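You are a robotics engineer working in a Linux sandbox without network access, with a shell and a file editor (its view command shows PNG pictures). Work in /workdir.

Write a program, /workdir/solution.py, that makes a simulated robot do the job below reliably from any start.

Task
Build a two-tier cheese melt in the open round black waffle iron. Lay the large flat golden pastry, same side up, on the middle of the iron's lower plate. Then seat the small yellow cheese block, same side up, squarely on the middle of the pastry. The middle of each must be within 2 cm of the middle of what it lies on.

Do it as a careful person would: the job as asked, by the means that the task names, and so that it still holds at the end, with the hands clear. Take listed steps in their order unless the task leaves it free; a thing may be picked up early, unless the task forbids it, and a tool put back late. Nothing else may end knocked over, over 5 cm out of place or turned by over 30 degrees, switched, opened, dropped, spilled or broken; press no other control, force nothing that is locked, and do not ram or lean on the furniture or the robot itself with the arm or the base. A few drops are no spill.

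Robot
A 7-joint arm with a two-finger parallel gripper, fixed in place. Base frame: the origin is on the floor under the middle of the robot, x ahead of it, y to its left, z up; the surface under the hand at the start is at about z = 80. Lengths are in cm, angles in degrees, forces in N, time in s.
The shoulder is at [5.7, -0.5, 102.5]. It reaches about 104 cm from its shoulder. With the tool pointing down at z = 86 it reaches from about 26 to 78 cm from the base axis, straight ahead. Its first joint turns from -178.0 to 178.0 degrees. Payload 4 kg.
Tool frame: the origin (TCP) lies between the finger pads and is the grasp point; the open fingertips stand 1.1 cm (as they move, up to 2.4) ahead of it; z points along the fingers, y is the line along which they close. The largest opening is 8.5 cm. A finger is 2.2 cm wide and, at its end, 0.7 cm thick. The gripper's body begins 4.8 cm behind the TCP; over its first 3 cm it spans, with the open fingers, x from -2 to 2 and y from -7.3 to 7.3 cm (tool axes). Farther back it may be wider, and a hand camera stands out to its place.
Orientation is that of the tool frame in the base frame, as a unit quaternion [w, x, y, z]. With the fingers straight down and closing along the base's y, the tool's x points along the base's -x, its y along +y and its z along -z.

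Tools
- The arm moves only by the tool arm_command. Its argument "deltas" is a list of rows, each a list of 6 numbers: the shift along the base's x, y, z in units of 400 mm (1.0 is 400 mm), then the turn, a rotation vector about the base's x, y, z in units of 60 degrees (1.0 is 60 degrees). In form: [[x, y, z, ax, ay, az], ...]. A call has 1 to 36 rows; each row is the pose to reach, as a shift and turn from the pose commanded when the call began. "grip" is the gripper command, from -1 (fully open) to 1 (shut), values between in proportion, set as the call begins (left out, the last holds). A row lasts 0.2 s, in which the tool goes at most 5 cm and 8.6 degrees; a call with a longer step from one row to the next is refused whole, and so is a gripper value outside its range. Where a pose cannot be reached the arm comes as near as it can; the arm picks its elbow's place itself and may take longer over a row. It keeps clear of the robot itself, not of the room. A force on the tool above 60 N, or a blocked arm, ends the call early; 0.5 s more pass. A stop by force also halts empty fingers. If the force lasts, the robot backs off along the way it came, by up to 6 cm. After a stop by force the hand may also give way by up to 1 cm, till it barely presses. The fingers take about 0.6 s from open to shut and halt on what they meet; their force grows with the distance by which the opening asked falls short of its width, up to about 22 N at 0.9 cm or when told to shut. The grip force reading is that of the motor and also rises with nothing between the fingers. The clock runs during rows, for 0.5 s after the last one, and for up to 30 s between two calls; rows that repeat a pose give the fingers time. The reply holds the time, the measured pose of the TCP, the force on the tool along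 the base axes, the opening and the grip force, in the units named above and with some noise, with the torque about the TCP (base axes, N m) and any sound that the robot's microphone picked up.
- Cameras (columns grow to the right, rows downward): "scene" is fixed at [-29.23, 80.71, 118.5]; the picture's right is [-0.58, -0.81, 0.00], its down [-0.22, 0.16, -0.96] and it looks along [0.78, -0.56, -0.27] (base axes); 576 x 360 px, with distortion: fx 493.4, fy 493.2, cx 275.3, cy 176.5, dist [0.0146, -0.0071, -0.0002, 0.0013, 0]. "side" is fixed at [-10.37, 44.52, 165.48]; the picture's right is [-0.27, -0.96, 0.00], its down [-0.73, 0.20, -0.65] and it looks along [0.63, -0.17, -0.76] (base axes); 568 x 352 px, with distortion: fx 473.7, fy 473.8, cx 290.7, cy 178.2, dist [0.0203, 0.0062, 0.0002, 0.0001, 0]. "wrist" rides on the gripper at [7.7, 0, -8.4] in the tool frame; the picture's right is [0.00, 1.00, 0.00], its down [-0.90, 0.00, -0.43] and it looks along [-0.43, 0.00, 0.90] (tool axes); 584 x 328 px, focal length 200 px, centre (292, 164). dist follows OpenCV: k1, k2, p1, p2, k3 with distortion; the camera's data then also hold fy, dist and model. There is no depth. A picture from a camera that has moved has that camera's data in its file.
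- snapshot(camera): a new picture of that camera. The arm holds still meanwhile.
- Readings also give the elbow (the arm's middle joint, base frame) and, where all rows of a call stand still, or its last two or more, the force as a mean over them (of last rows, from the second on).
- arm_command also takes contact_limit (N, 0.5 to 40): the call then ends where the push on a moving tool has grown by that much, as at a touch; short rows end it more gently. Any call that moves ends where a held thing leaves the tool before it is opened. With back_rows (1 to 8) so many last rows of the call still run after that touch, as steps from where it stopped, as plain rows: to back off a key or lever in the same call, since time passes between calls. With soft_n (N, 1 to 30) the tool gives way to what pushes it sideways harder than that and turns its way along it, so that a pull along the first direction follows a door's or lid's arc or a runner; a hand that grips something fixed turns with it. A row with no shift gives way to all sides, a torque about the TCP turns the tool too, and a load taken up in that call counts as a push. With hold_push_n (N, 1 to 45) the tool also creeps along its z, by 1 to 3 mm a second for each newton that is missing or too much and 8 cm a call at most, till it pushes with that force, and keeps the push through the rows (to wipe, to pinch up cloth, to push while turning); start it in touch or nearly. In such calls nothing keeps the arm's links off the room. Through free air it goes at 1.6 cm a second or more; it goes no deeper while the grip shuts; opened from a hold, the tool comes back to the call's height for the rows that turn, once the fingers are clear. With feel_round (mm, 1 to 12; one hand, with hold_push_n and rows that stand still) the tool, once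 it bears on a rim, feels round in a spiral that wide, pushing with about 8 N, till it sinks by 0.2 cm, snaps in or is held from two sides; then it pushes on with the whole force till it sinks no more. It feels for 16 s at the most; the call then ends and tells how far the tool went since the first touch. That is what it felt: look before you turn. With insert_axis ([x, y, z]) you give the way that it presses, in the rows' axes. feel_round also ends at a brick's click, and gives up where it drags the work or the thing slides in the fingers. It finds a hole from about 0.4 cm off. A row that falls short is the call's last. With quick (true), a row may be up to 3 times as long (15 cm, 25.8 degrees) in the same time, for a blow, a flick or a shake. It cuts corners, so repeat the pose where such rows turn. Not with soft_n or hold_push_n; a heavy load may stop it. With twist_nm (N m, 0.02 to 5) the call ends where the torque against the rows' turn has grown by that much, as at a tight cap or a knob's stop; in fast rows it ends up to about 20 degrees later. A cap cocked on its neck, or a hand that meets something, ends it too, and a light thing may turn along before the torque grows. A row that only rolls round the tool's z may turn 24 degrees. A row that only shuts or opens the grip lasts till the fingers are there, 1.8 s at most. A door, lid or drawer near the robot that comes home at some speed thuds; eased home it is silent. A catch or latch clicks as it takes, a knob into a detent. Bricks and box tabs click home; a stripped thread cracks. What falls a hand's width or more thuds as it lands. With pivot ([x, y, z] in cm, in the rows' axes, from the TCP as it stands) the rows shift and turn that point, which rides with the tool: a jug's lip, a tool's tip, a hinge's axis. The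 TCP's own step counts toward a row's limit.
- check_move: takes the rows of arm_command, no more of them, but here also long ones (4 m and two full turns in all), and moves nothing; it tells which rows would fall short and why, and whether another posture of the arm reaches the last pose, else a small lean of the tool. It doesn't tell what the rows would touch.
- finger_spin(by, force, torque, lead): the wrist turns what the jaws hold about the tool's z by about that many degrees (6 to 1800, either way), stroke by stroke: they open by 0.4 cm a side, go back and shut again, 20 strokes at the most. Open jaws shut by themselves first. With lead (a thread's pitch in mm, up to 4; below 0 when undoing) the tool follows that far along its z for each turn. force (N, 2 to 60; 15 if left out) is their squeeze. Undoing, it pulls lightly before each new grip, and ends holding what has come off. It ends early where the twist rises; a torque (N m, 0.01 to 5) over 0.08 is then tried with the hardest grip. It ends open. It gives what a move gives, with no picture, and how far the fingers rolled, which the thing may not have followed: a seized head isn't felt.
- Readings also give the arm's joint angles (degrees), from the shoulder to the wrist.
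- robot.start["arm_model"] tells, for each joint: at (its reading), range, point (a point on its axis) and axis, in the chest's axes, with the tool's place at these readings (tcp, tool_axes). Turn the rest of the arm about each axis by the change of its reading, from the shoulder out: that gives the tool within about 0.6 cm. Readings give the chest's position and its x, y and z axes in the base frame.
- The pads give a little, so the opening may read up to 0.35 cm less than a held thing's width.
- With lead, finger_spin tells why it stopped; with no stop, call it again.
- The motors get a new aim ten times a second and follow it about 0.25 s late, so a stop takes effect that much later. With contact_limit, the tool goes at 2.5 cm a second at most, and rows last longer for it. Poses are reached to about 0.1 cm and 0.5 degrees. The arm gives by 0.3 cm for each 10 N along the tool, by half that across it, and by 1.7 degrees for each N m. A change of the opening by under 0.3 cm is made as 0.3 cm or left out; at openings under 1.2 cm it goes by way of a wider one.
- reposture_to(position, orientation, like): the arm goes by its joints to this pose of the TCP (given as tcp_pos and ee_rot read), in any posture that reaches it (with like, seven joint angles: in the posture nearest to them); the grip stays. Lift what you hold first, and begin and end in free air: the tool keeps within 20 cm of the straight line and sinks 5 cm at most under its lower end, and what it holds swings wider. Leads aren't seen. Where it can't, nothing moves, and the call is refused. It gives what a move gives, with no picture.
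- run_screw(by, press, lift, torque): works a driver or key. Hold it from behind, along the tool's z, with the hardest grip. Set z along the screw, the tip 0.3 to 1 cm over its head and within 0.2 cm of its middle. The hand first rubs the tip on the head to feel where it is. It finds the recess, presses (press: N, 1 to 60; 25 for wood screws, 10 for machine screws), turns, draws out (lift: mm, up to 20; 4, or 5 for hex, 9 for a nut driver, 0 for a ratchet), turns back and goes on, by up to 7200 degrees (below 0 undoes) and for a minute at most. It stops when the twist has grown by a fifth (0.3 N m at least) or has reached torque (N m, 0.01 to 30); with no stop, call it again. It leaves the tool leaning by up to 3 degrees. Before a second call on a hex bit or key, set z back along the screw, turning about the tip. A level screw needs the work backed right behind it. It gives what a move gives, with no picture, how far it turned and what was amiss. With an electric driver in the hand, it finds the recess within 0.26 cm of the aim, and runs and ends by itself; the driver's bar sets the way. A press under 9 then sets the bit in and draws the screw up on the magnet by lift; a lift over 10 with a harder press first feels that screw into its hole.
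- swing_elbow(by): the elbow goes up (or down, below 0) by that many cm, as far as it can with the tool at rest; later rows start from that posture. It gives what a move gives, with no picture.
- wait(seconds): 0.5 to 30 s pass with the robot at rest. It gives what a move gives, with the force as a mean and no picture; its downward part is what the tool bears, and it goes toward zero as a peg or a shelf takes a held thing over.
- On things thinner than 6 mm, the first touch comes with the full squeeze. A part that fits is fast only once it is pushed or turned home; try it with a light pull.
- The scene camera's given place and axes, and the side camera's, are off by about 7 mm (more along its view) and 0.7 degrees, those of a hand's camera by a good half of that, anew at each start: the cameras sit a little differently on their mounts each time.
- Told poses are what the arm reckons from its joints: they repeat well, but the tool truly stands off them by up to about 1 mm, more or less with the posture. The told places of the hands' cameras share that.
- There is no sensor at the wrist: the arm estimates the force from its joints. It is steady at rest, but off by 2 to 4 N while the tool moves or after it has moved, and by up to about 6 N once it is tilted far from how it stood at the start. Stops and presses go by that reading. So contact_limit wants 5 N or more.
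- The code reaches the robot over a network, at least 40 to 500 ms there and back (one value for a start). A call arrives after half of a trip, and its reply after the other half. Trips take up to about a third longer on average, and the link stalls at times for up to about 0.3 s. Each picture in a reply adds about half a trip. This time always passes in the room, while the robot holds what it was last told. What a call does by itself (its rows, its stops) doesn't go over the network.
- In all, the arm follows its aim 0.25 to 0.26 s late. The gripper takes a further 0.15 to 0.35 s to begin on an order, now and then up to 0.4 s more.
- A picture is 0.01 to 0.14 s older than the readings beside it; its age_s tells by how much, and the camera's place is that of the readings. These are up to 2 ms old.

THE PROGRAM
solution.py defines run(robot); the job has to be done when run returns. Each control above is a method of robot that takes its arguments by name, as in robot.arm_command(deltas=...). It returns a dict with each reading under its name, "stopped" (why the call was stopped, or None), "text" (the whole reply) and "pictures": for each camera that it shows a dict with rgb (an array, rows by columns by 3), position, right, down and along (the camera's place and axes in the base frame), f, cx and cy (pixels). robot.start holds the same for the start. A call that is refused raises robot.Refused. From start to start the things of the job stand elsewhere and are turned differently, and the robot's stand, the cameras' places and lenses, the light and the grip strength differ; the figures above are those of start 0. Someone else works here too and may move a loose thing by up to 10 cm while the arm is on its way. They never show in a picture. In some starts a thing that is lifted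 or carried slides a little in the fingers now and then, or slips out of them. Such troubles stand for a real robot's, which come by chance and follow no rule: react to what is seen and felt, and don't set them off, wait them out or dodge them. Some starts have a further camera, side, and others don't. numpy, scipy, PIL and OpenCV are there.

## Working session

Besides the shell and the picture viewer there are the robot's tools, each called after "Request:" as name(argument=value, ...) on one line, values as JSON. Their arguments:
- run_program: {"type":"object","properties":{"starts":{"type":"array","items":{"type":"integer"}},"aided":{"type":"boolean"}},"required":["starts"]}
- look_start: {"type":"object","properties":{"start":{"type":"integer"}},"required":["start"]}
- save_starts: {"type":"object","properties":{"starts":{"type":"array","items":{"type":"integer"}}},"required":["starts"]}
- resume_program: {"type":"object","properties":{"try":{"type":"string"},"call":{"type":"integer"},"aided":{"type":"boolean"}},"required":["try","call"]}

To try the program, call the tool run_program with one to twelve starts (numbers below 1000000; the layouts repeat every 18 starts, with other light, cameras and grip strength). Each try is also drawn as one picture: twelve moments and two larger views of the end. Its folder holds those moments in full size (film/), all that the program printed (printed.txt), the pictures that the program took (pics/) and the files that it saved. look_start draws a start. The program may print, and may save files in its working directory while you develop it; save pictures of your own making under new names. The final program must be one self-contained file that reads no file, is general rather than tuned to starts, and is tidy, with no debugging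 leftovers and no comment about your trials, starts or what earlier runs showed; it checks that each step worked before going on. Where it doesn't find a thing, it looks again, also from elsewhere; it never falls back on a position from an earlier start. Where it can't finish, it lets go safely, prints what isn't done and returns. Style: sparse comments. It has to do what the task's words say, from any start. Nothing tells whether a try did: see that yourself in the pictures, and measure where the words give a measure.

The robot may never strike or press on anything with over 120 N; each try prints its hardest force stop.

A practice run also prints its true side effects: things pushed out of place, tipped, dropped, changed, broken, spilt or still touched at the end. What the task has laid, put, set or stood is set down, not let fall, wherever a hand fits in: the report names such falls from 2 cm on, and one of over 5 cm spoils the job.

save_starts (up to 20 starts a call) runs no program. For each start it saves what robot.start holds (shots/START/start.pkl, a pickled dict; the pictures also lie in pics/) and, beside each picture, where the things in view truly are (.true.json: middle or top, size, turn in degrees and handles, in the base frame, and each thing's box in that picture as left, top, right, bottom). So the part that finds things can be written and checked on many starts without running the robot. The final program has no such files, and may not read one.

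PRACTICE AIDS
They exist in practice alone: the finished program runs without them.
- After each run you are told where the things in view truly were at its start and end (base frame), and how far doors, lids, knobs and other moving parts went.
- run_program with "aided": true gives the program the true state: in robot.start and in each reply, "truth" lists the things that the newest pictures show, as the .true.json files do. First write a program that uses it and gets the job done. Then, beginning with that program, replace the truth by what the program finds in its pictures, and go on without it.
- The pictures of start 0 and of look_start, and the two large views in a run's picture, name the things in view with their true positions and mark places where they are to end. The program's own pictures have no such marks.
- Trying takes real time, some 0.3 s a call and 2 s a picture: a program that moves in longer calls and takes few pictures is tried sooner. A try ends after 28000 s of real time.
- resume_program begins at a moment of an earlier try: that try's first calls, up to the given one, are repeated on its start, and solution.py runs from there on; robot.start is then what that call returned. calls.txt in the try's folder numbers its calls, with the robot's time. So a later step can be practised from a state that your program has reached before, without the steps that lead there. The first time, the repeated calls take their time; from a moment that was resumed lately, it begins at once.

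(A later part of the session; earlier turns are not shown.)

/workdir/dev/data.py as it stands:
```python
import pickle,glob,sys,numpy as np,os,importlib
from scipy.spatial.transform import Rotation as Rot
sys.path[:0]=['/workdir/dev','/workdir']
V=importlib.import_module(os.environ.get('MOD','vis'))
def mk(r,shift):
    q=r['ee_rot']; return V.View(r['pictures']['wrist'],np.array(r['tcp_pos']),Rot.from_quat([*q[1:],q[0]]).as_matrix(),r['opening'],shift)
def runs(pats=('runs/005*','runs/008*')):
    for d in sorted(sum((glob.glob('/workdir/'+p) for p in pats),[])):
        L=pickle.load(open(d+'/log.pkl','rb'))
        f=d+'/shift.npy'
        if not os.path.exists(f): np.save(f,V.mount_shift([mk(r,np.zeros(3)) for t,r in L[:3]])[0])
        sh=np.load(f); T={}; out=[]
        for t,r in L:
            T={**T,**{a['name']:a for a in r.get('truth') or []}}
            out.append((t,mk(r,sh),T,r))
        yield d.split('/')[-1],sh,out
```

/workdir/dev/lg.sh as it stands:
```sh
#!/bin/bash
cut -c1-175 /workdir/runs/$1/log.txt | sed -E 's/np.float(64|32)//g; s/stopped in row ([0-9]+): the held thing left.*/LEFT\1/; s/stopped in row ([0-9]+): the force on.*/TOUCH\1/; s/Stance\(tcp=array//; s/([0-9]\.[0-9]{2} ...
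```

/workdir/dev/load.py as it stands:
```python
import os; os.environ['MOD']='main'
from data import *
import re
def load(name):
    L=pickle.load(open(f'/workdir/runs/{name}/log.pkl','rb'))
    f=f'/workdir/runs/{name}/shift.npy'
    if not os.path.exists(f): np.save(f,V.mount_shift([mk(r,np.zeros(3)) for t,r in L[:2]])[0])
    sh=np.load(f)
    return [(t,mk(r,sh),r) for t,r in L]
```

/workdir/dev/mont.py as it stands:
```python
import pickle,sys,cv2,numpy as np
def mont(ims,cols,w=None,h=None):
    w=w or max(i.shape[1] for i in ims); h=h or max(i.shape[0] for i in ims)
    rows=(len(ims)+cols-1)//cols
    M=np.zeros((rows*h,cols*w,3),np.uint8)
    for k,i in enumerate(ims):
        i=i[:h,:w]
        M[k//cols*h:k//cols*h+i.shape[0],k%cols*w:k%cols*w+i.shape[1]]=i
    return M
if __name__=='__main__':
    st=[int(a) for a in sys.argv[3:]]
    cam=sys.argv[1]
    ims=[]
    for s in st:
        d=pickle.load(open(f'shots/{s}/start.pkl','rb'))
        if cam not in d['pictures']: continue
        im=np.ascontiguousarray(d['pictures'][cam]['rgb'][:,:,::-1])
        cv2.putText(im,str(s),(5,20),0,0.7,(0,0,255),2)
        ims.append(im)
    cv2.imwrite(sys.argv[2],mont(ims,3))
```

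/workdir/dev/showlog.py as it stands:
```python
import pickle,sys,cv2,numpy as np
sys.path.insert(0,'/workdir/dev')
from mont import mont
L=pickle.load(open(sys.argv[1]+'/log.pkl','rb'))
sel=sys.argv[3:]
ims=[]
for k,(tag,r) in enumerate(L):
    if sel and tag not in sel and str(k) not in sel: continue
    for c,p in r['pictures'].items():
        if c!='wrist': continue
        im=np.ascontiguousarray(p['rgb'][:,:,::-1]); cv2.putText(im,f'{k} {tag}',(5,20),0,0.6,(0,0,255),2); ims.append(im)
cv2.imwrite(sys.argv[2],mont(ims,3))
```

Request:
run_program(starts=[28,37,39,42,45,248])

```text
start 28: the program ran to its end; ended at 135 s after 81 calls; force stops 0; side effects: none; picture: runs/029_start28/film.png
truly, at the start (base frame, cm): cheese pastry middle [52.2, 61.6, 81.1], turned -90.0 degrees; waffle iron plate top [63.5, 21.5, 84.1], turned -90.0 degrees; yellow cheese block middle [34.4, 28.0, 81.7], turned -97.0 degrees; white cheese piece middle [35.0, 9.0, 81.5], turned -90.0 degrees
truly, at the end (base frame, cm): cheese pastry middle [63.7, 21.5, 85.2], turned 1.0 degrees; waffle iron plate top [63.5, 21.5, 84.1], turned -90.0 degrees; yellow cheese block middle [63.8, 21.7, 87.9], turned -88.0 degrees; waffle iron lid middle [72.9, 21.5, 95.5], turned to 84.0 degrees (shut 0.0, open 84.0); waffle iron middle [62.8, 21.5, 83.0], turned -90.0 degrees; olive tongs arm middle [64.7, 43.5, 88.8], turned to -0.0 degrees (shut 0.0, open 7.0); olives pail middle [66.0, 41.8, 87.5], turned -28.0 degrees; white cheese piece middle [35.0, 9.0, 81.5], turned -90.0 degrees; olive tongs middle [66.6, 45.4, 90.7], turned -85.0 degrees; party grill middle [61.5, -9.0, 84.6], turned -86.0 degrees; grill tray middle [57.2, -9.0, 82.2], slid to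 0.0 (shut 0.0, open 19.0)
truly, parts that move: olive tongs arm turns from 0 (shut) to 7 (open) degrees: -0 at the start, -0 to -0 on the way, -0 at the end; waffle iron lid turns from 0 (shut) to 84 (open) degrees: 84 at the start, 84 to 84 on the way, 84 at the end; grill tray slides from 0 (shut) to 190 (open) mm: 0 at the start, 0 to 0 on the way, 0 at the end
The pastry is in place.
The cheese block is in place.

start 37: the program ran to its end; ended at 113 s after 77 calls; force stops 0; side effects: none; picture: runs/029_start37/film.png
truly, at the start (base frame, cm): cheese pastry middle [33.0, 70.9, 81.1], turned -90.0 degrees; waffle iron plate top [63.5, 26.5, 84.1], turned -90.0 degrees; yellow cheese block middle [36.6, 35.1, 81.7], turned 14.0 degrees; white cheese piece middle [35.0, 14.0, 81.5], turned -90.0 degrees
truly, at the end (base frame, cm): cheese pastry middle [63.5, 26.5, 85.2], turned -179.0 degrees; waffle iron plate top [63.5, 26.5, 84.1], turned -90.0 degrees; yellow cheese block middle [63.8, 26.5, 87.9], turned 2.0 degrees; waffle iron lid middle [72.9, 26.5, 95.5], turned to 84.0 degrees (shut 0.0, open 84.0); waffle iron middle [62.9, 26.5, 83.0], turned -90.0 degrees; olive tongs arm middle [64.7, 48.5, 88.8], turned to -0.0 degrees (shut 0.0, open 7.0); olives pail middle [66.0, 46.8, 87.5], turned -28.0 degrees; white cheese piece middle [35.0, 14.0, 81.5], turned -90.0 degrees; olive tongs middle [66.6, 50.4, 90.7], turned -85.0 degrees; party grill middle [61.5, -4.0, 84.6], turned -86.0 degrees; grill tray middle [57.2, -4.1, 82.2], slid to 0.0 (shut 0.0, open 19.0)
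truly, parts that move: olive tongs arm turns from 0 (shut) to 7 (open) degrees: -0 at the start, -0 to -0 on the way, -0 at the end; waffle iron lid turns from 0 (shut) to 84 (open) degrees: 84 at the start, 84 to 84 on the way, 84 at the end; grill tray slides from 0 (shut) to 190 (open) mm: 0 at the start, 0 to 0 on the way, 0 at the end; pail handle turns from 0 (shut) to 234 (open) degrees: -0 at the start, -0 to -0 on the way, -0 at the end
The pastry is in place.
The cheese block is in place.

start 39: the program ran to its end; ended at 105 s after 72 calls; force stops 0; side effects: none; picture: runs/029_start39/film.png
truly, at the start (base frame, cm): cheese pastry middle [41.9, 60.5, 81.1], turned -90.0 degrees; waffle iron plate top [58.5, 31.5, 84.1], turned -90.0 degrees; yellow cheese block middle [37.3, 40.3, 81.7], turned -110.0 degrees
truly, at the end (base frame, cm): cheese pastry middle [58.6, 31.5, 85.2], turned 2.0 degrees; waffle iron plate top [58.5, 31.5, 84.1], turned -90.0 degrees; yellow cheese block middle [58.6, 31.4, 87.9], turned -88.0 degrees; waffle iron lid middle [67.9, 31.5, 95.5], turned to 84.0 degrees (shut 0.0, open 84.0); waffle iron middle [57.9, 31.5, 83.0], turned -90.0 degrees; olive tongs arm middle [59.7, 53.5, 88.8], turned to -0.0 degrees (shut 0.0, open 7.0); olives pail middle [61.0, 51.8, 87.5], turned -28.0 degrees; white cheese piece middle [30.0, 19.0, 81.5], turned -90.0 degrees; olive tongs middle [61.6, 55.4, 90.7], turned -85.0 degrees; party grill middle [56.5, 1.0, 84.6], turned -86.0 degrees; grill tray middle [52.2, 0.9, 82.2], slid to 0.0 (shut 0.0, open 19.0)
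truly, parts that move: waffle iron lid turns from 0 (shut) to 84 (open) degrees: 84 at the start, 84 to 84 on the way, 84 at the end; olive tongs arm turns from 0 (shut) to 7 (open) degrees: -0 at the start, -0 to -0 on the way, -0 at the end; grill tray slides from 0 (shut) to 190 (open) mm: 0 at the start, 0 to 0 on the way, 0 at the end
The pastry is in place.
The cheese block is in place.

start 42: the program ran to its end; ended at 264 s after 172 calls; force stops 0; side effects: none; picture: runs/029_start42/film.png
truly, at the start (base frame, cm): cheese pastry middle [44.7, 69.2, 81.1], turned -90.0 degrees; waffle iron plate top [63.5, 26.5, 84.1], turned -90.0 degrees; yellow cheese block middle [35.1, 39.7, 81.7], turned 152.0 degrees; white cheese piece middle [35.0, 14.0, 81.5], turned -90.0 degrees
truly, at the end (base frame, cm): cheese pastry middle [63.6, 26.5, 85.2], turned -178.0 degrees; waffle iron plate top [63.5, 26.5, 84.1], turned -90.0 degrees; yellow cheese block middle [62.3, 26.1, 87.9], turned -177.0 degrees; waffle iron lid middle [72.9, 26.5, 95.5], turned to 84.0 degrees (shut 0.0, open 84.0); waffle iron middle [62.8, 26.5, 83.0], turned -90.0 degrees; olive tongs arm middle [64.7, 48.5, 88.8], turned to -0.0 degrees (shut 0.0, open 7.0); white cheese piece middle [35.0, 14.0, 81.5], turned -90.0 degrees; olives pail middle [66.0, 46.8, 87.5], turned -28.0 degrees; olive tongs middle [66.6, 50.4, 90.7], turned -85.0 degrees; party grill middle [61.5, -4.0, 84.6], turned -86.0 degrees; grill tray middle [57.2, -4.0, 82.2], slid to 0.0 (shut 0.0, open 19.0)
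truly, parts that move: olive tongs arm turns from 0 (shut) to 7 (open) degrees: -0 at the start, -0 to -0 on the way, -0 at the end; waffle iron lid turns from 0 (shut) to 84 (open) degrees: 84 at the start, 84 to 84 on the way, 84 at the end; grill tray slides from 0 (shut) to 190 (open) mm: 0 at the start, 0 to 0 on the way, 0 at the end; pail handle turns from 0 (shut) to 234 (open) degrees: -0 at the start, -0 to -0 on the way, -0 at the end
Picking up again: the pastry slipped out of the fingers.
Stopped: the cheese block could not be gripped.
The pastry is in place.
The cheese block is NOT in place.

start 45: the program ran to its end; ended at 132 s after 71 calls; force stops 0; side effects: none; picture: runs/029_start45/film.png
truly, at the start (base frame, cm): cheese pastry middle [36.8, 72.6, 81.1], turned -90.0 degrees; waffle iron plate top [63.5, 26.5, 84.1], turned -90.0 degrees; yellow cheese block middle [34.7, 33.6, 81.7], turned -127.0 degrees; white cheese piece middle [35.0, 14.0, 81.5], turned -90.0 degrees
truly, at the end (base frame, cm): cheese pastry middle [63.5, 26.3, 85.2], turned -179.0 degrees; waffle iron plate top [63.5, 26.5, 84.1], turned -90.0 degrees; yellow cheese block middle [63.6, 26.5, 87.9], turned -89.0 degrees; waffle iron lid middle [72.9, 26.5, 95.5], turned to 84.0 degrees (shut 0.0, open 84.0); waffle iron middle [62.9, 26.5, 83.0], turned -90.0 degrees; olive tongs arm middle [64.7, 48.5, 88.8], turned to -0.0 degrees (shut 0.0, open 7.0); olives pail middle [66.0, 46.8, 87.5], turned -28.0 degrees; white cheese piece middle [35.0, 14.0, 81.5], turned -90.0 degrees; olive tongs middle [66.6, 50.4, 90.7], turned -85.0 degrees; party grill middle [61.5, -4.0, 84.6], turned -86.0 degrees; grill tray middle [57.2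, -4.1, 82.2], slid to 0.0 (shut 0.0, open 19.0)
truly, parts that move: olive tongs arm turns from 0 (shut) to 7 (open) degrees: -0 at the start, -0 to -0 on the way, -0 at the end; waffle iron lid turns from 0 (shut) to 84 (open) degrees: 84 at the start, 84 to 84 on the way, 84 at the end; grill tray slides from 0 (shut) to 190 (open) mm: 0 at the start, 0 to 0 on the way, 0 at the end; pail handle turns from 0 (shut) to 234 (open) degrees: -0 at the start, -0 to -0 on the way, -0 at the end
The pastry is in place.
The cheese block is in place.

start 248: the program ran to its end; ended at 117 s after 83 calls; force stops 0; side effects: none; picture: runs/029_start248/film.png
truly, at the start (base frame, cm): cheese pastry middle [39.8, 69.9, 81.1], turned -90.0 degrees; waffle iron plate top [58.5, 26.5, 84.1], turned -90.0 degrees; yellow cheese block middle [27.9, 35.3, 81.7], turned -60.0 degrees; white cheese piece middle [30.0, 14.0, 81.5], turned -90.0 degrees; waffle iron middle [57.9, 26.5, 83.0], turned -90.0 degrees; waffle iron lid middle [67.9, 26.5, 95.5], turned to 84.0 degrees (shut 0.0, open 84.0); olive tongs arm middle [59.7, 48.5, 88.8], turned to -0.0 degrees (shut 0.0, open 7.0); olives pail middle [61.0, 46.8, 87.5], turned -28.0 degrees; olive tongs middle [61.6, 50.4, 90.7], turned -85.0 degrees; party grill middle [56.5, -4.0, 84.6], turned -86.0 degrees; grill tray middle [52.2, -4.1, 82.2], slid to 0.0 (shut 0.0, open 19.0)
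truly, at the end (base frame, cm): cheese pastry middle [58.3, 26.6, 85.2], turned -179.0 degrees; waffle iron plate top [58.5, 26.5, 84.1], turned -90.0 degrees; yellow cheese block middle [58.2, 26.5, 87.9], turned 1.0 degrees; waffle iron lid middle [67.9, 26.5, 95.5], turned to 84.0 degrees (shut 0.0, open 84.0); waffle iron middle [57.9, 26.5, 83.0], turned -90.0 degrees; olive tongs arm middle [59.7, 48.5, 88.8], turned to -0.0 degrees (shut 0.0, open 7.0); olives pail middle [61.0, 46.8, 87.5], turned -28.0 degrees; white cheese piece middle [30.0, 14.0, 81.5], turned -90.0 degrees; olive tongs middle [61.6, 50.4, 90.7], turned -85.0 degrees; party grill middle [56.5, -4.0, 84.6], turned -86.0 degrees; grill tray middle [52.2, -4.1, 82.2], slid to 0.0 (shut 0.0, open 19.0)
truly, parts that move: waffle iron lid turns from 0 (shut) to 84 (open) degrees: 84 at the start, 84 to 84 on the way, 84 at the end; olive tongs arm turns from 0 (shut) to 7 (open) degrees: -0 at the start, -0 to -0 on the way, -0 at the end; grill tray slides from 0 (shut) to 190 (open) mm: 0 at the start, 0 to 0 on the way, 0 at the end
The pastry is in place.
The cheese block is in place.
```

```bash
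cd /workdir; dev/lg.sh 029_start42 | grep -n "" | grep -v "steady_grip" | sed -n 1,215p | cut -c1-170
```

```text
1:travel 1.6 [33.0, 34.98, 116.02] F [-0.6, -2.1, -0.1] o 8.52 0.1 j7 128.3  
2:  pic 1 overviews
3:    mount_shift (array([ 0.35, -0.17, -0.57]), (0.92))
4:find_iron 5.5 [46.94, 24.83, 113.06] F [0.6, 0.4, -1.5] o 8.52 0.1 j7 155.6  
5:travel 6.6 [51.91, 25.04, 106.93] F [0.0, -0.8, 0.0] o 8.52 0.0 j7 157.8  
6:  pic 2 find_iron
7:    refine_iron Iron(centre=array([63.27, 26.54, 84.1 ]), heading=(0.0))
8:    spot_pail [65.97 46.84 80.  ]
9:    spot pastry [45.   69.07 81.1 ] yaw 83.4 tilt 0 fit 0.80
10:    spot cheese block [34.67 39.98 81.75] yaw -119.6 tilt 0 fit 0.96
11:    choose_grasp ([44.98, 68.89, 82.32]), yaw=(-96.63), lean=30)
12:travel 13.0 [45.01, 68.85, 93.43] F [-0.6, 0.6, -1.3] o 8.52 0.0 j7 44.1  
13:  pic 3 aim
14:    spot pastry [44.7 69.2 81.1] yaw 89.7 tilt 0 fit 0.96
15:    choose_grasp ([44.7 , 69.02, 82.32]), yaw=(-90.28), lean=30)
16:grip 14.6 [45.03, 68.88, 93.36] F [-0.8, 0.9, -1.3] o 8.52 0.1 j7 44.1  
17:descend 18.0 [44.69, 68.96, 87.31] F [1.7, 0.0, 1.2] o 8.52 0.1 j7 54.1  
18:  pic 4 descend
19:    spot pastry [44.84 69.18 81.1 ] yaw 89.0 tilt 0 fit 0.92
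20:descend 21.2 [44.8, 69.01, 82.34] F [2.1, -0.3, 1.3] o 8.52 0.1 j7 57.3  
21:  pic 5 descend
22:    spot pastry [44.69 69.31 81.1 ] yaw 90.8 tilt 0 fit 0.89
23:grip 23.9 [44.81, 69.02, 82.36] F [2.4, -0.7, 2.5] o 6.57 1.3 j7 57.3  
24:grip 25.5 [44.82, 69.03, 82.27] F [2.1, -1.4, 2.8] o 6.24 2.5 j7 57.4  
25:grip 27.2 [44.81, 69.01, 82.28] F [1.6, -1.2, 1.6] o 6.04 3.5 j7 57.5  
28:carry 30.7 [44.86, 69.01, 83.8] F [1.3, 1.0, -0.4] o 6.16 0.3 j7 56.4  
29:  pic 6 check_hold
30:    spot_held [44.69 69.17 81.63] yaw -90.7 tilt 10 fit 0.96
31:    check_hold sag 1.78 off [-0.61 -0.16  0.79]
32:carry 32.1 [44.78, 69.02, 85.1] F [1.7, 0.3, 1.7] o 5.88 0.1 j7 55.5 LEFT2
33:  pic 7 check_hold
34:    spot_held [44.65 69.19 82.21] yaw -90.3 tilt 15 fit 0.94
37:grip 36.6 [44.8, 69.01, 85.11] F [1.5, 0.3, 1.8] o 8.52 0.1 j7 55.5  
38:withdraw 39.2 [44.79, 69.02, 96.18] F [-0.2, -0.4, -2.0] o 8.52 0.1 j7 47.1  
39:  pic 8 transfer
40:    spot pastry [44.69 69.46 81.1 ] yaw 90.0 tilt 0 fit 0.97
41:    choose_grasp ([44.69, 69.28, 82.32]), yaw=(-90.00), lean=30)
42:travel 40.3 [44.69, 69.38, 93.5] F [0.4, -0.1, 2.5] o 8.52 0.0 j7 49.3  
43:  pic 9 aim
44:    spot pastry [44.68 69.41 81.1 ] yaw 89.5 tilt 0 fit 0.96
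45:    choose_grasp ([44.68, 69.23, 82.32]), yaw=(-90.51), lean=30)
46:grip 41.9 [44.68, 69.29, 93.28] F [1.8, -0.3, 2.4] o 8.52 0.0 j7 49.4  
47:descend 45.1 [44.65, 69.27, 87.36] F [1.4, -0.4, 1.9] o 8.52 0.1 j7 53.9  
48:  pic 10 descend
49:    spot pastry [44.69 69.43 81.1 ] yaw 89.5 tilt 0 fit 0.93
50:descend 48.5 [44.73, 69.21, 82.27] F [1.1, -1.2, 1.0] o 8.52 0.0 j7 57.2  
51:  pic 11 descend
52:    spot pastry [44.67 69.53 81.1 ] yaw 90.3 tilt 0 fit 0.89
53:grip 50.5 [44.74, 69.19, 82.37] F [1.4, -0.2, 2.4] o 6.57 0.9 j7 57.2  
54:grip 51.9 [44.73, 69.16, 82.38] F [0.9, -1.5, 0.7] o 6.24 2.5 j7 56.7  
55:grip 53.4 [44.74, 69.16, 82.38] F [1.2, -1.1, 2.3] o 6.04 3.7 j7 56.9  
58:carry 56.9 [44.72, 69.18, 83.79] F [0.5, -1.3, -3.4] o 6.04 2.6 j7 55.8  
59:  pic 12 check_hold
60:    spot_held [44.55 69.38 82.38] yaw -90.6 tilt 4 fit 0.95
61:    check_hold sag 0.47 off [-0.2  -0.18  0.03]
62:carry 58.3 [44.74, 69.19, 87.66] F [0.9, -0.6, -0.9] o 6.04 2.8 j7 52.9  
63:  pic 13 check_hold
64:    spot_held [44.5  69.48 86.18] yaw -90.9 tilt 4 fit 0.96
65:    check_hold sag 0.52 off [-0.16 -0.23  0.13]
66:carry 60.4 [41.37, 69.19, 87.83] F [1.5, -1.5, -0.7] o 6.04 3.2 j7 53.6  
67:  pic 14 check_hold
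68:    spot_held [41.17 69.44 86.32] yaw -90.9 tilt 5 fit 0.97
69:    check_hold sag 0.65 off [-0.21 -0.2   0.15]
70:carry 64.5 [41.24, 26.54, 87.94] F [0.0, 0.8, -2.6] o 6.04 3.0 j7 -3.7  
71:  pic 15 check_hold
72:    spot_held [41.38 26.66 86.27] yaw 179.3 tilt 5 fit 0.96
73:    check_hold sag 0.83 off [-0.38 -0.13  0.22]
74:carry 66.8 [44.2, 26.57, 90.35] F [0.6, 0.4, -3.2] o 6.04 2.4 j7 -3.3  
75:  pic 16 check_hold
76:    spot_held [44.49 26.72 88.73] yaw 179.1 tilt 4 fit 0.94
77:    check_hold sag 0.65 off [-0.24 -0.15  0.26]
78:carry 68.9 [57.98, 26.49, 90.08] F [-1.9, -1.5, -0.9] o 6.04 2.9 j7 5.4  
79:  pic 17 check_hold
80:    spot_held [58.14 26.67 88.57] yaw -179.2 tilt 9 fit 0.96
81:    check_hold sag 0.96 off [-0.28 -0.18  0.1 ]
82:    refine_iron Iron(centre=array([63.47, 26.5 , 84.1 ]), heading=(0.0))
83:    sees_goal True
84:carry 70.6 [63.27, 26.36, 90.54] F [-2.0, 0.4, -1.6] o 6.04 2.9 j7 6.1  
85:  pic 18 check_hold
86:    spot_held [63.46 26.44 88.93] yaw -179.0 tilt 8 fit 0.95
87:    check_hold sag 0.96 off [-0.31 -0.07  0.2 ]
88:    refine_iron Iron(centre=array([63.55, 26.46, 84.1 ]), heading=(0.0))
89:    sees_goal True
90:set_down 71.8 [63.3, 26.39, 90.61] F [1.4, 0.7, -2.0] o 6.04 3.0 j7 5.6  
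91:set_down 73.8 [63.33, 26.37, 87.77] F [0.3, 1.2, -0.2] o 6.04 3.1 j7 8.1  
92:set_down 76.3 [63.34, 26.46, 86.86] F [0.8, -0.6, -0.5] o 6.01 3.1 j7 8.7 TOUCH9
93:grip 78.0 [63.39, 26.46, 86.92] F [1.4, -0.7, -0.3] o 8.52 0.0 j7 8.7  
94:withdraw 79.8 [63.3, 26.42, 98.03] F [0.5, -2.0, -1.9] o 8.52 0.1 j7 1.5  
95:travel 87.1 [41.68, 26.4, 99.87] F [-0.3, -0.4, 0.3] o 8.52 0.1 j7 93.5  
96:travel 90.7 [61.5, 26.47, 100.07] F [0.3, 0.1, 0.2] o 8.52 0.0 j7 151.4  
97:  pic 19 inspect
98:    refine_iron Iron(centre=array([63.55, 26.5 , 84.1 ]), heading=(0.0))
99:    spot pastry [63.52 26.47 85.2 ] yaw 2.6 tilt 0 fit 0.98
100:    choose_grasp ([34.67, 39.98, 82.5 ]), yaw=(-29.62), lean=0)
101:travel 94.7 [34.64, 40.03, 93.58] F [0.7, 0.1, -1.2] o 8.52 0.0 j7 93.5  
102:  pic 20 aim
103:    spot cheese block [35.44 39.77 81.75] yaw 151.2 tilt 0 fit 0.97
104:    choose_grasp ([35.44, 39.77, 82.5 ]), yaw=(-28.75), lean=0)
105:grip 96.7 [34.76, 40.01, 93.59] F [0.5, 0.6, 0.6] o 6.99 0.0 j7 93.2  
106:descend 100.2 [35.45, 39.73, 87.47] F [0.6, -0.4, 0.8] o 6.99 0.0 j7 94.0  
107:  pic 21 descend
108:    spot cheese block [35.14 39.78 81.75] yaw 150.5 tilt 0 fit 0.93
109:descend 103.6 [35.07, 39.74, 82.47] F [-0.5, -2.2, 1.1] o 6.99 0.1 j7 92.6  
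110:  pic 22 descend
111:    spot cheese block [35.09 39.69 81.75] yaw 151.9 tilt 0 fit 0.97
112:grip 105.7 [35.09, 39.76, 82.51] F [-0.5, -2.2, 1.2] o 5.32 0.1 j7 92.6  
113:grip 107.4 [35.07, 39.75, 82.55] F [-0.1, -1.5, 2.1] o 4.45 28.6 j7 92.6  
116:carry 111.1 [35.12, 39.78, 84.07] F [0.5, -1.0, -3.0] o 4.45 29.0 j7 93.5  
117:  pic 23 check_hold
118:    spot_held [35.29 39.73 82.95] yaw -28.8 tilt 4 fit 0.94
119:    check_hold sag 0.52 off [-0.11  0.04  0.32]
120:carry 113.2 [34.98, 39.82, 87.94] F [2.8, -1.0, -2.1] o 4.45 28.9 j7 93.4  
121:  pic 24 check_hold
122:    spot_held [35.37 39.65 86.71] yaw -27.6 tilt 5 fit 0.95
123:    check_hold sag 0.64 off [-0.37  0.04  0.43]
124:carry 115.1 [41.53, 26.46, 88.09] F [-1.4, 1.1, -0.8] o 4.45 29.3 j7 137.8  
125:  pic 25 check_hold
126:    spot_held [41.48 26.45 85.9 ] yaw 2.9 tilt 2 fit 0.95
127:    check_hold sag 1.47 off [ 0.09 -0.02  1.39]
128:carry 116.2 [41.61, 26.55, 88.89] F [-0.3, -0.2, -1.5] o 4.45 29.6 j7 138.1  
129:  pic 26 check_hold
130:    spot_held [41.58 26.55 86.73] yaw 3.0 tilt 1 fit 0.96
131:    check_hold sag 1.41 off [ 0.07 -0.    1.35]
132:carry 117.6 [44.53, 26.45, 92.11] F [-0.2, 0.0, -0.8] o 4.45 29.4 j7 141.0  
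133:  pic 27 check_hold
134:    spot_held [44.69 26.4  89.87] yaw 1.9 tilt 3 fit 0.98
135:    check_hold sag 1.58 off [-0.11 -0.06  1.44]
136:carry 119.7 [58.48, 26.47, 92.22] F [-0.8, -0.5, -1.9] o 4.45 29.0 j7 150.0  
137:  pic 28 check_hold
138:    spot_held [58.08 26.36 90.87] yaw 2.9 tilt 7 fit 0.85
139:    check_hold sag 0.80 off [ 0.47 -0.09  0.55]
140:    refine_iron Iron(centre=array([63.51, 26.46, 84.1 ]), heading=(0.0))
141:    sees_goal False
142:carry 121.4 [63.95, 26.59, 91.52] F [0.1, -2.8, -1.3] o 4.45 29.1 j7 153.2  
143:  pic 29 check_hold
144:    spot_held [64.73 26.92 88.81] yaw 2.6 tilt 60 fit 0.95
145:    check_hold sag 3.10 off [-0.73  0.29  1.92]
146:carry 123.3 [63.96, 26.57, 93.98] F [1.0, 0.1, -2.2] o 4.45 29.3 j7 153.2  
147:  pic 30 check_hold
148:    spot_held [65.18 26.88 91.51] yaw 2.4 tilt 46 fit 0.97
149:    check_hold sag 2.78 off [-1.2   0.26  1.66]
150:    refine_iron Iron(centre=array([63.47, 26.46, 84.1 ]), heading=(0.0))
151:    sees_goal True
152:set_down 124.7 [62.2, 26.07, 93.94] F [1.3, -0.9, -1.0] o 4.45 29.1 j7 152.6  
153:set_down 126.0 [62.34, 26.16, 92.57] F [-0.7, -1.4, 0.5] o 4.45 29.1 j7 152.4  
154:set_down 128.4 [62.29, 26.16, 91.24] F [2.0, 0.1, 1.0] o 4.45 28.8 j7 152.4  
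155:grip 130.1 [62.3, 26.16, 91.25] F [2.0, 0.1, 1.8] o 7.05 0.0 j7 152.4  
156:withdraw 132.5 [62.29, 26.19, 99.97] F [0.8, 0.4, -0.8] o 7.05 0.1 j7 153.3  
157:travel 133.3 [61.47, 26.41, 100.07] F [0.2, -1.1, 0.2] o 7.05 0.0 j7 149.7  
158:  pic 31 inspect
159:    refine_iron Iron(centre=array([63.47, 26.5 , 84.1 ]), heading=(0.0))
160:    spot pastry [63.47 26.45 85.2 ] yaw 2.7 tilt 0 fit 0.98
161:    spot cheese block None
162:travel 134.8 [57.46, 26.52, 103.0] F [1.4, 0.2, -0.9] o 7.05 0.0 j7 148.8  
163:  pic 32 inspect
164:    refine_iron Iron(centre=array([63.39, 26.58, 84.1 ]), heading=(0.0))
165:    spot pastry [63.42 26.48 85.2 ] yaw 2.6 tilt 0 fit 0.98
166:    spot cheese block [63.2  26.39 87.95] yaw 150.7 tilt 0 fit 0.78
167:    choose_grasp ([62.88, 25.81, 88.92]), yaw=(-119.31), lean=38)
168:travel 140.7 [44.99, 25.8, 100.0] F [-0.2, -0.5, 0.4] o 7.05 0.1 j7 83.1  
169:travel 142.4 [63.0, 25.78, 99.91] F [-0.1, 0.9, 0.7] o 7.05 0.0 j7 77.3  
170:  pic 33 aim
171:    spot cheese block [62.61 25.94 87.95] yaw -89.9 tilt 0 fit 0.91
172:    choose_grasp ([62.61, 25.94, 88.7 ]), yaw=(0.07), lean=0)
173:travel 148.2 [41.32, 26.04, 99.79] F [1.4, 0.8, -0.8] o 7.05 0.1 j7 138.4  
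174:travel 150.8 [62.58, 25.88, 99.75] F [-0.2, -1.6, -1.7] o 7.05 0.0 j7 151.2  
175:  pic 34 aim
176:    spot cheese block None
177:    spot cheese block None
178:travel 155.1 [33.1, 35.04, 115.86] F [0.2, 0.1, -0.6] o 7.05 0.1 j7 121.8  
179:  pic 35 overviews
180:    spot cheese block [59.88 27.22 87.95] yaw 155.2 tilt 0 fit 0.69
181:    choose_grasp ([59.88, 27.22, 88.7 ]), yaw=(-114.80), lean=0)
182:travel 160.7 [59.8, 27.18, 99.64] F [-1.3, 0.1, -0.1] o 7.05 0.1 j7 40.4  
183:  pic 36 aim
184:    spot cheese block [62.43 25.93 87.95] yaw -177.9 tilt 0 fit 0.93
185:    choose_grasp ([62.43, 25.93, 88.7 ]), yaw=(2.11), lean=0)
186:travel 167.3 [48.29, 25.96, 99.82] F [0.0, 0.5, -0.1] o 7.05 0.0 j7 143.5  
187:travel 168.8 [62.43, 25.83, 99.67] F [-0.9, 0.0, -1.0] o 7.05 0.1 j7 152.0  
188:  pic 37 aim
189:    spot cheese block [63.82 26.35 87.95] yaw -85.9 tilt 0 fit 0.76
190:    choose_grasp ([63.82, 26.35, 88.7 ]), yaw=(4.06), lean=0)
191:grip 170.4 [62.41, 25.94, 99.69] F [-1.3, -0.9, -0.4] o 7.05 0.0 j7 151.9  
192:descend 173.8 [63.91, 26.31, 93.73] F [0.1, 0.5, 0.0] o 7.05 0.1 j7 154.3  
193:  pic 38 descend
194:    spot cheese block [63.69 26.38 87.95] yaw 93.5 tilt 0 fit 0.83
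195:descend 177.2 [63.65, 26.41, 88.7] F [0.2, 0.0, 1.2] o 7.05 0.0 j7 152.5  
196:  pic 39 descend
197:    spot cheese block [62.46 25.99 87.95] yaw -177.4 tilt 0 fit 0.88
198:    choose_grasp ([62.46, 25.99, 88.7 ]), yaw=(2.57), lean=0)
199:travel 179.8 [62.54, 25.93, 99.58] F [0.2, 0.2, -1.0] o 7.05 0.0 j7 152.6  
200:  pic 40 aim
201:    spot cheese block [63.87 26.17 87.95] yaw -176.4 tilt 0 fit 0.87
202:    choose_grasp ([63.87, 26.17, 88.7 ]), yaw=(3.61), lean=0)
203:grip 181.4 [62.53, 25.95, 99.6] F [0.2, 0.2, -1.0] o 7.05 0.1 j7 152.6  
204:descend 184.9 [63.83, 26.12, 93.67] F [0.9, 0.1, -0.3] o 7.05 0.0 j7 153.4  
205:  pic 41 descend
206:    spot cheese block [63.69 26.39 87.95] yaw 93.7 tilt 0 fit 0.83
207:descend 188.3 [63.71, 26.45, 88.75] F [1.1, -0.4, 0.6] o 7.05 0.1 j7 152.2  
208:  pic 42 descend
209:    spot cheese block [62.46 25.99 87.95] yaw 2.6 tilt 0 fit 0.93
210:    choose_grasp ([62.46, 25.99, 88.7 ]), yaw=(2.56), lean=0)
211:travel 190.1 [62.45, 25.98, 99.67] F [2.2, 0.9, -0.1] o 7.05 0.0 j7 153.1  
212:  pic 43 aim
213:    spot cheese block [63.9  26.12 87.95] yaw 1.4 tilt 0 fit 0.89
214:    choose_grasp ([63.9 , 26.12, 88.7 ]), yaw=(1.39), lean=0)
215:grip 191.7 [62.48, 26.0, 99.68] F [1.8, -0.5, -0.5] o 7.05 0.1 j7 153.2  
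216:descend 195.2 [63.83, 26.07, 93.72] F [0.5, -1.4, 1.4] o 7.05 0.1 j7 151.8  
217:  pic 44 descend
218:    spot cheese block [63.69 26.3  87.95] yaw 93.2 tilt 0 fit 0.76
219:descend 198.7 [63.71, 26.29, 88.72] F [0.4, -0.4, 0.9] o 7.05 0.2 j7 151.7  
220:  pic 45 descend
221:    spot cheese block [62.46 25.98 87.95] yaw 2.5 tilt 0 fit 0.91
222:    choose_grasp ([62.46, 25.98, 88.7 ]), yaw=(2.45), lean=0)
223:travel 200.6 [62.45, 26.06, 99.63] F [0.3, -1.5, -1.5] o 7.05 0.1 j7 152.6  
```

```bash
cd /workdir; python3 dev/showlog.py runs/029_start42 /tmp/a.png 27 28 29 30 31 32 33 38 39
```

```text
(no output)
```

View /tmp/a.png

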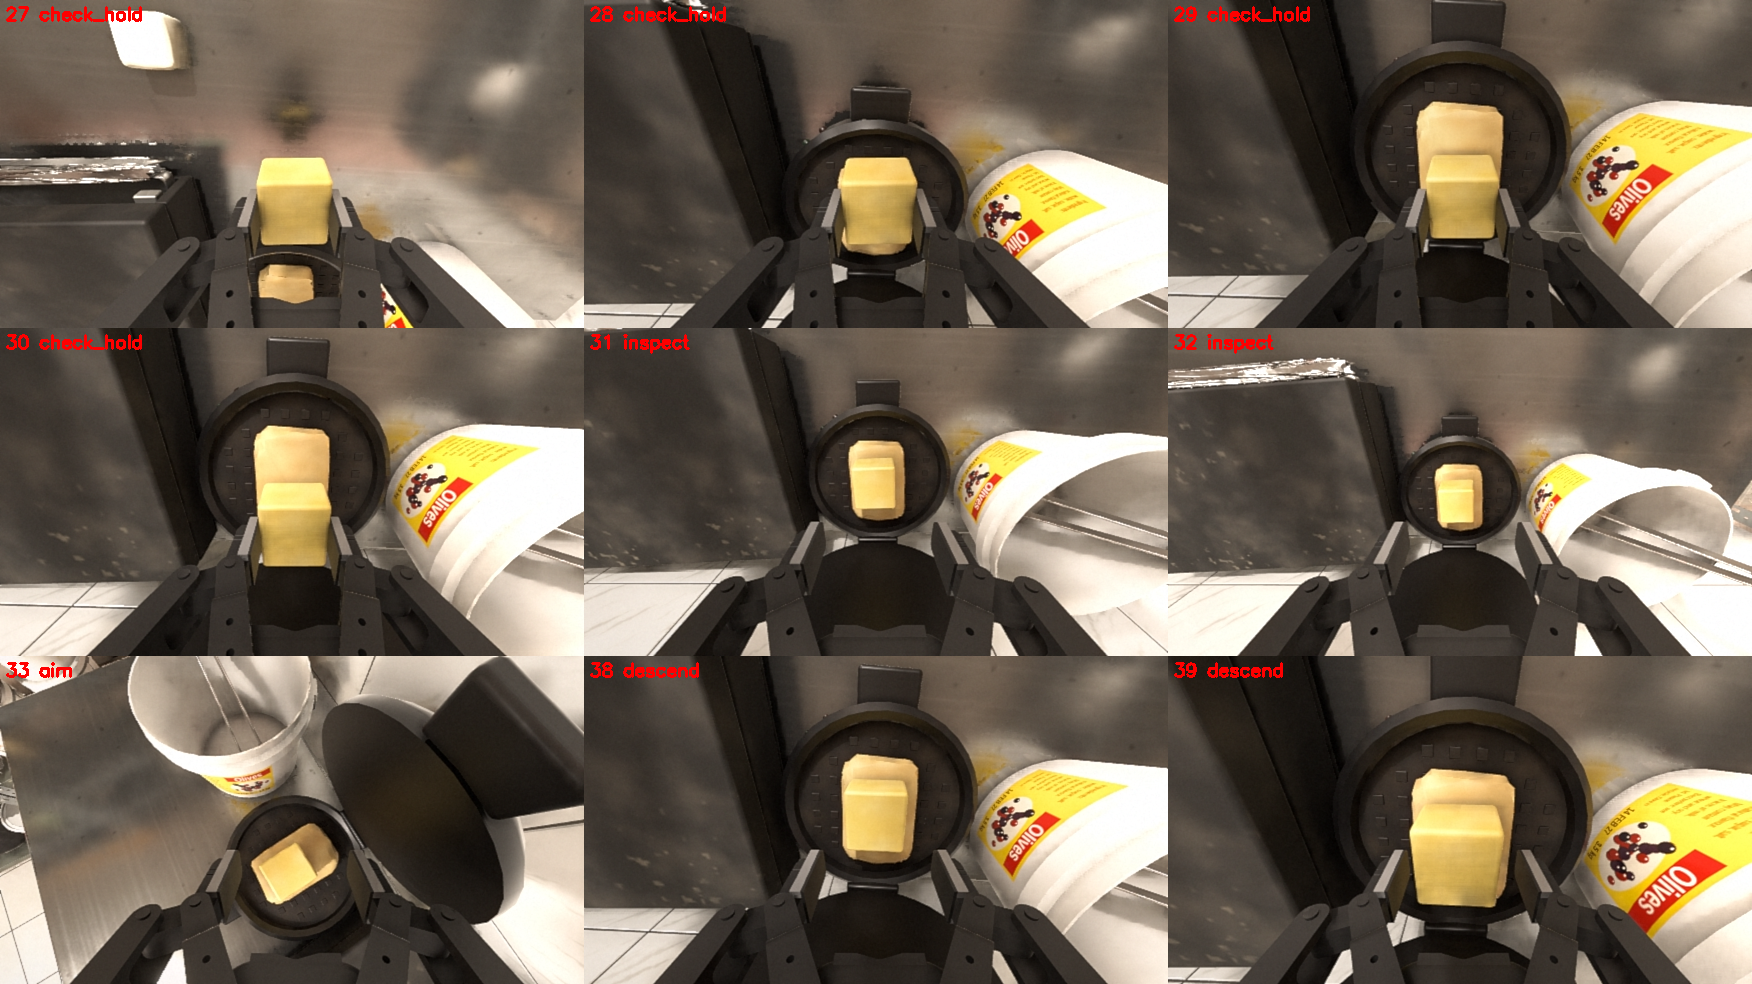

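```bash
cd /workdir/dev; cat > /tmp/ch.py <<'E'
import sys; sys.path.insert(0,'/workdir/dev')
from load import *
import cv2
from mont import mont
ims=[]
for a in sys.argv[1:]:
    run,k=a.split(':'); L=load(run); t,v,r=L[int(k)]
    rgb=r['pictures']['wrist']['rgb']; b=cv2.GaussianBlur(rgb.astype(np.float32),(0,0),.7); tones=np.log(b+35); tones-=np.median(tones-tones[...,1:2],axis=(0,1))
    R,G,B=np.moveaxis(tones,2,0)
    g=lambda x,s,o: cv2.cvtColor(np.clip(x*s+o,0,255).astype(np.uint8),cv2.COLOR_GRAY2BGR)
    row=[rgb[...,::-1],g(v.yellow,450,20),g(v.lemon,450,20),g(G-B,450,20),g(R-G,900,80),g(2*G-R-B,450,40)]
    ims+=[cv2.resize(np.ascontiguousarray(x[90:250,222:362]),None,fx=2,fy=2,interpolation=cv2.INTER_NEAREST) for x in row]
cv2.imwrite('/tmp/a.png',mont(ims,6))
E
python3 /tmp/ch.py 029_start42:30 029_start42:31 029_start42:38 029_start42:33; grep -n "pic.*inspect" ../runs/029_start248/log.txt; grep -A3 "pic.*inspect" ../runs/029_start{28,37,39,45,248}/log.txt | grep cheese
```

```text
82:  pic 16 inspect
144:  pic 28 inspect
../runs/029_start28/log.txt-    spot cheese block [63.93 21.59 87.95] yaw 90.4 tilt 0 fit 0.87
../runs/029_start37/log.txt-    spot cheese block [64.1  26.73 87.95] yaw 89.2 tilt 0 fit 0.90
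../runs/029_start39/log.txt-    spot cheese block [58.48 31.33 88.74] yaw 93.9 tilt 0 fit 0.90
../runs/029_start45/log.txt-    spot cheese block [63.69 26.62 87.95] yaw 92.0 tilt 0 fit 0.97
../runs/029_start248/log.txt-    spot cheese block [58.54 26.61 87.95] yaw 87.0 tilt 0 fit 0.68
../runs/029_start248/log.txt-    spot cheese block [58.38 26.61 87.95] yaw 178.6 tilt 0 fit 0.91
```

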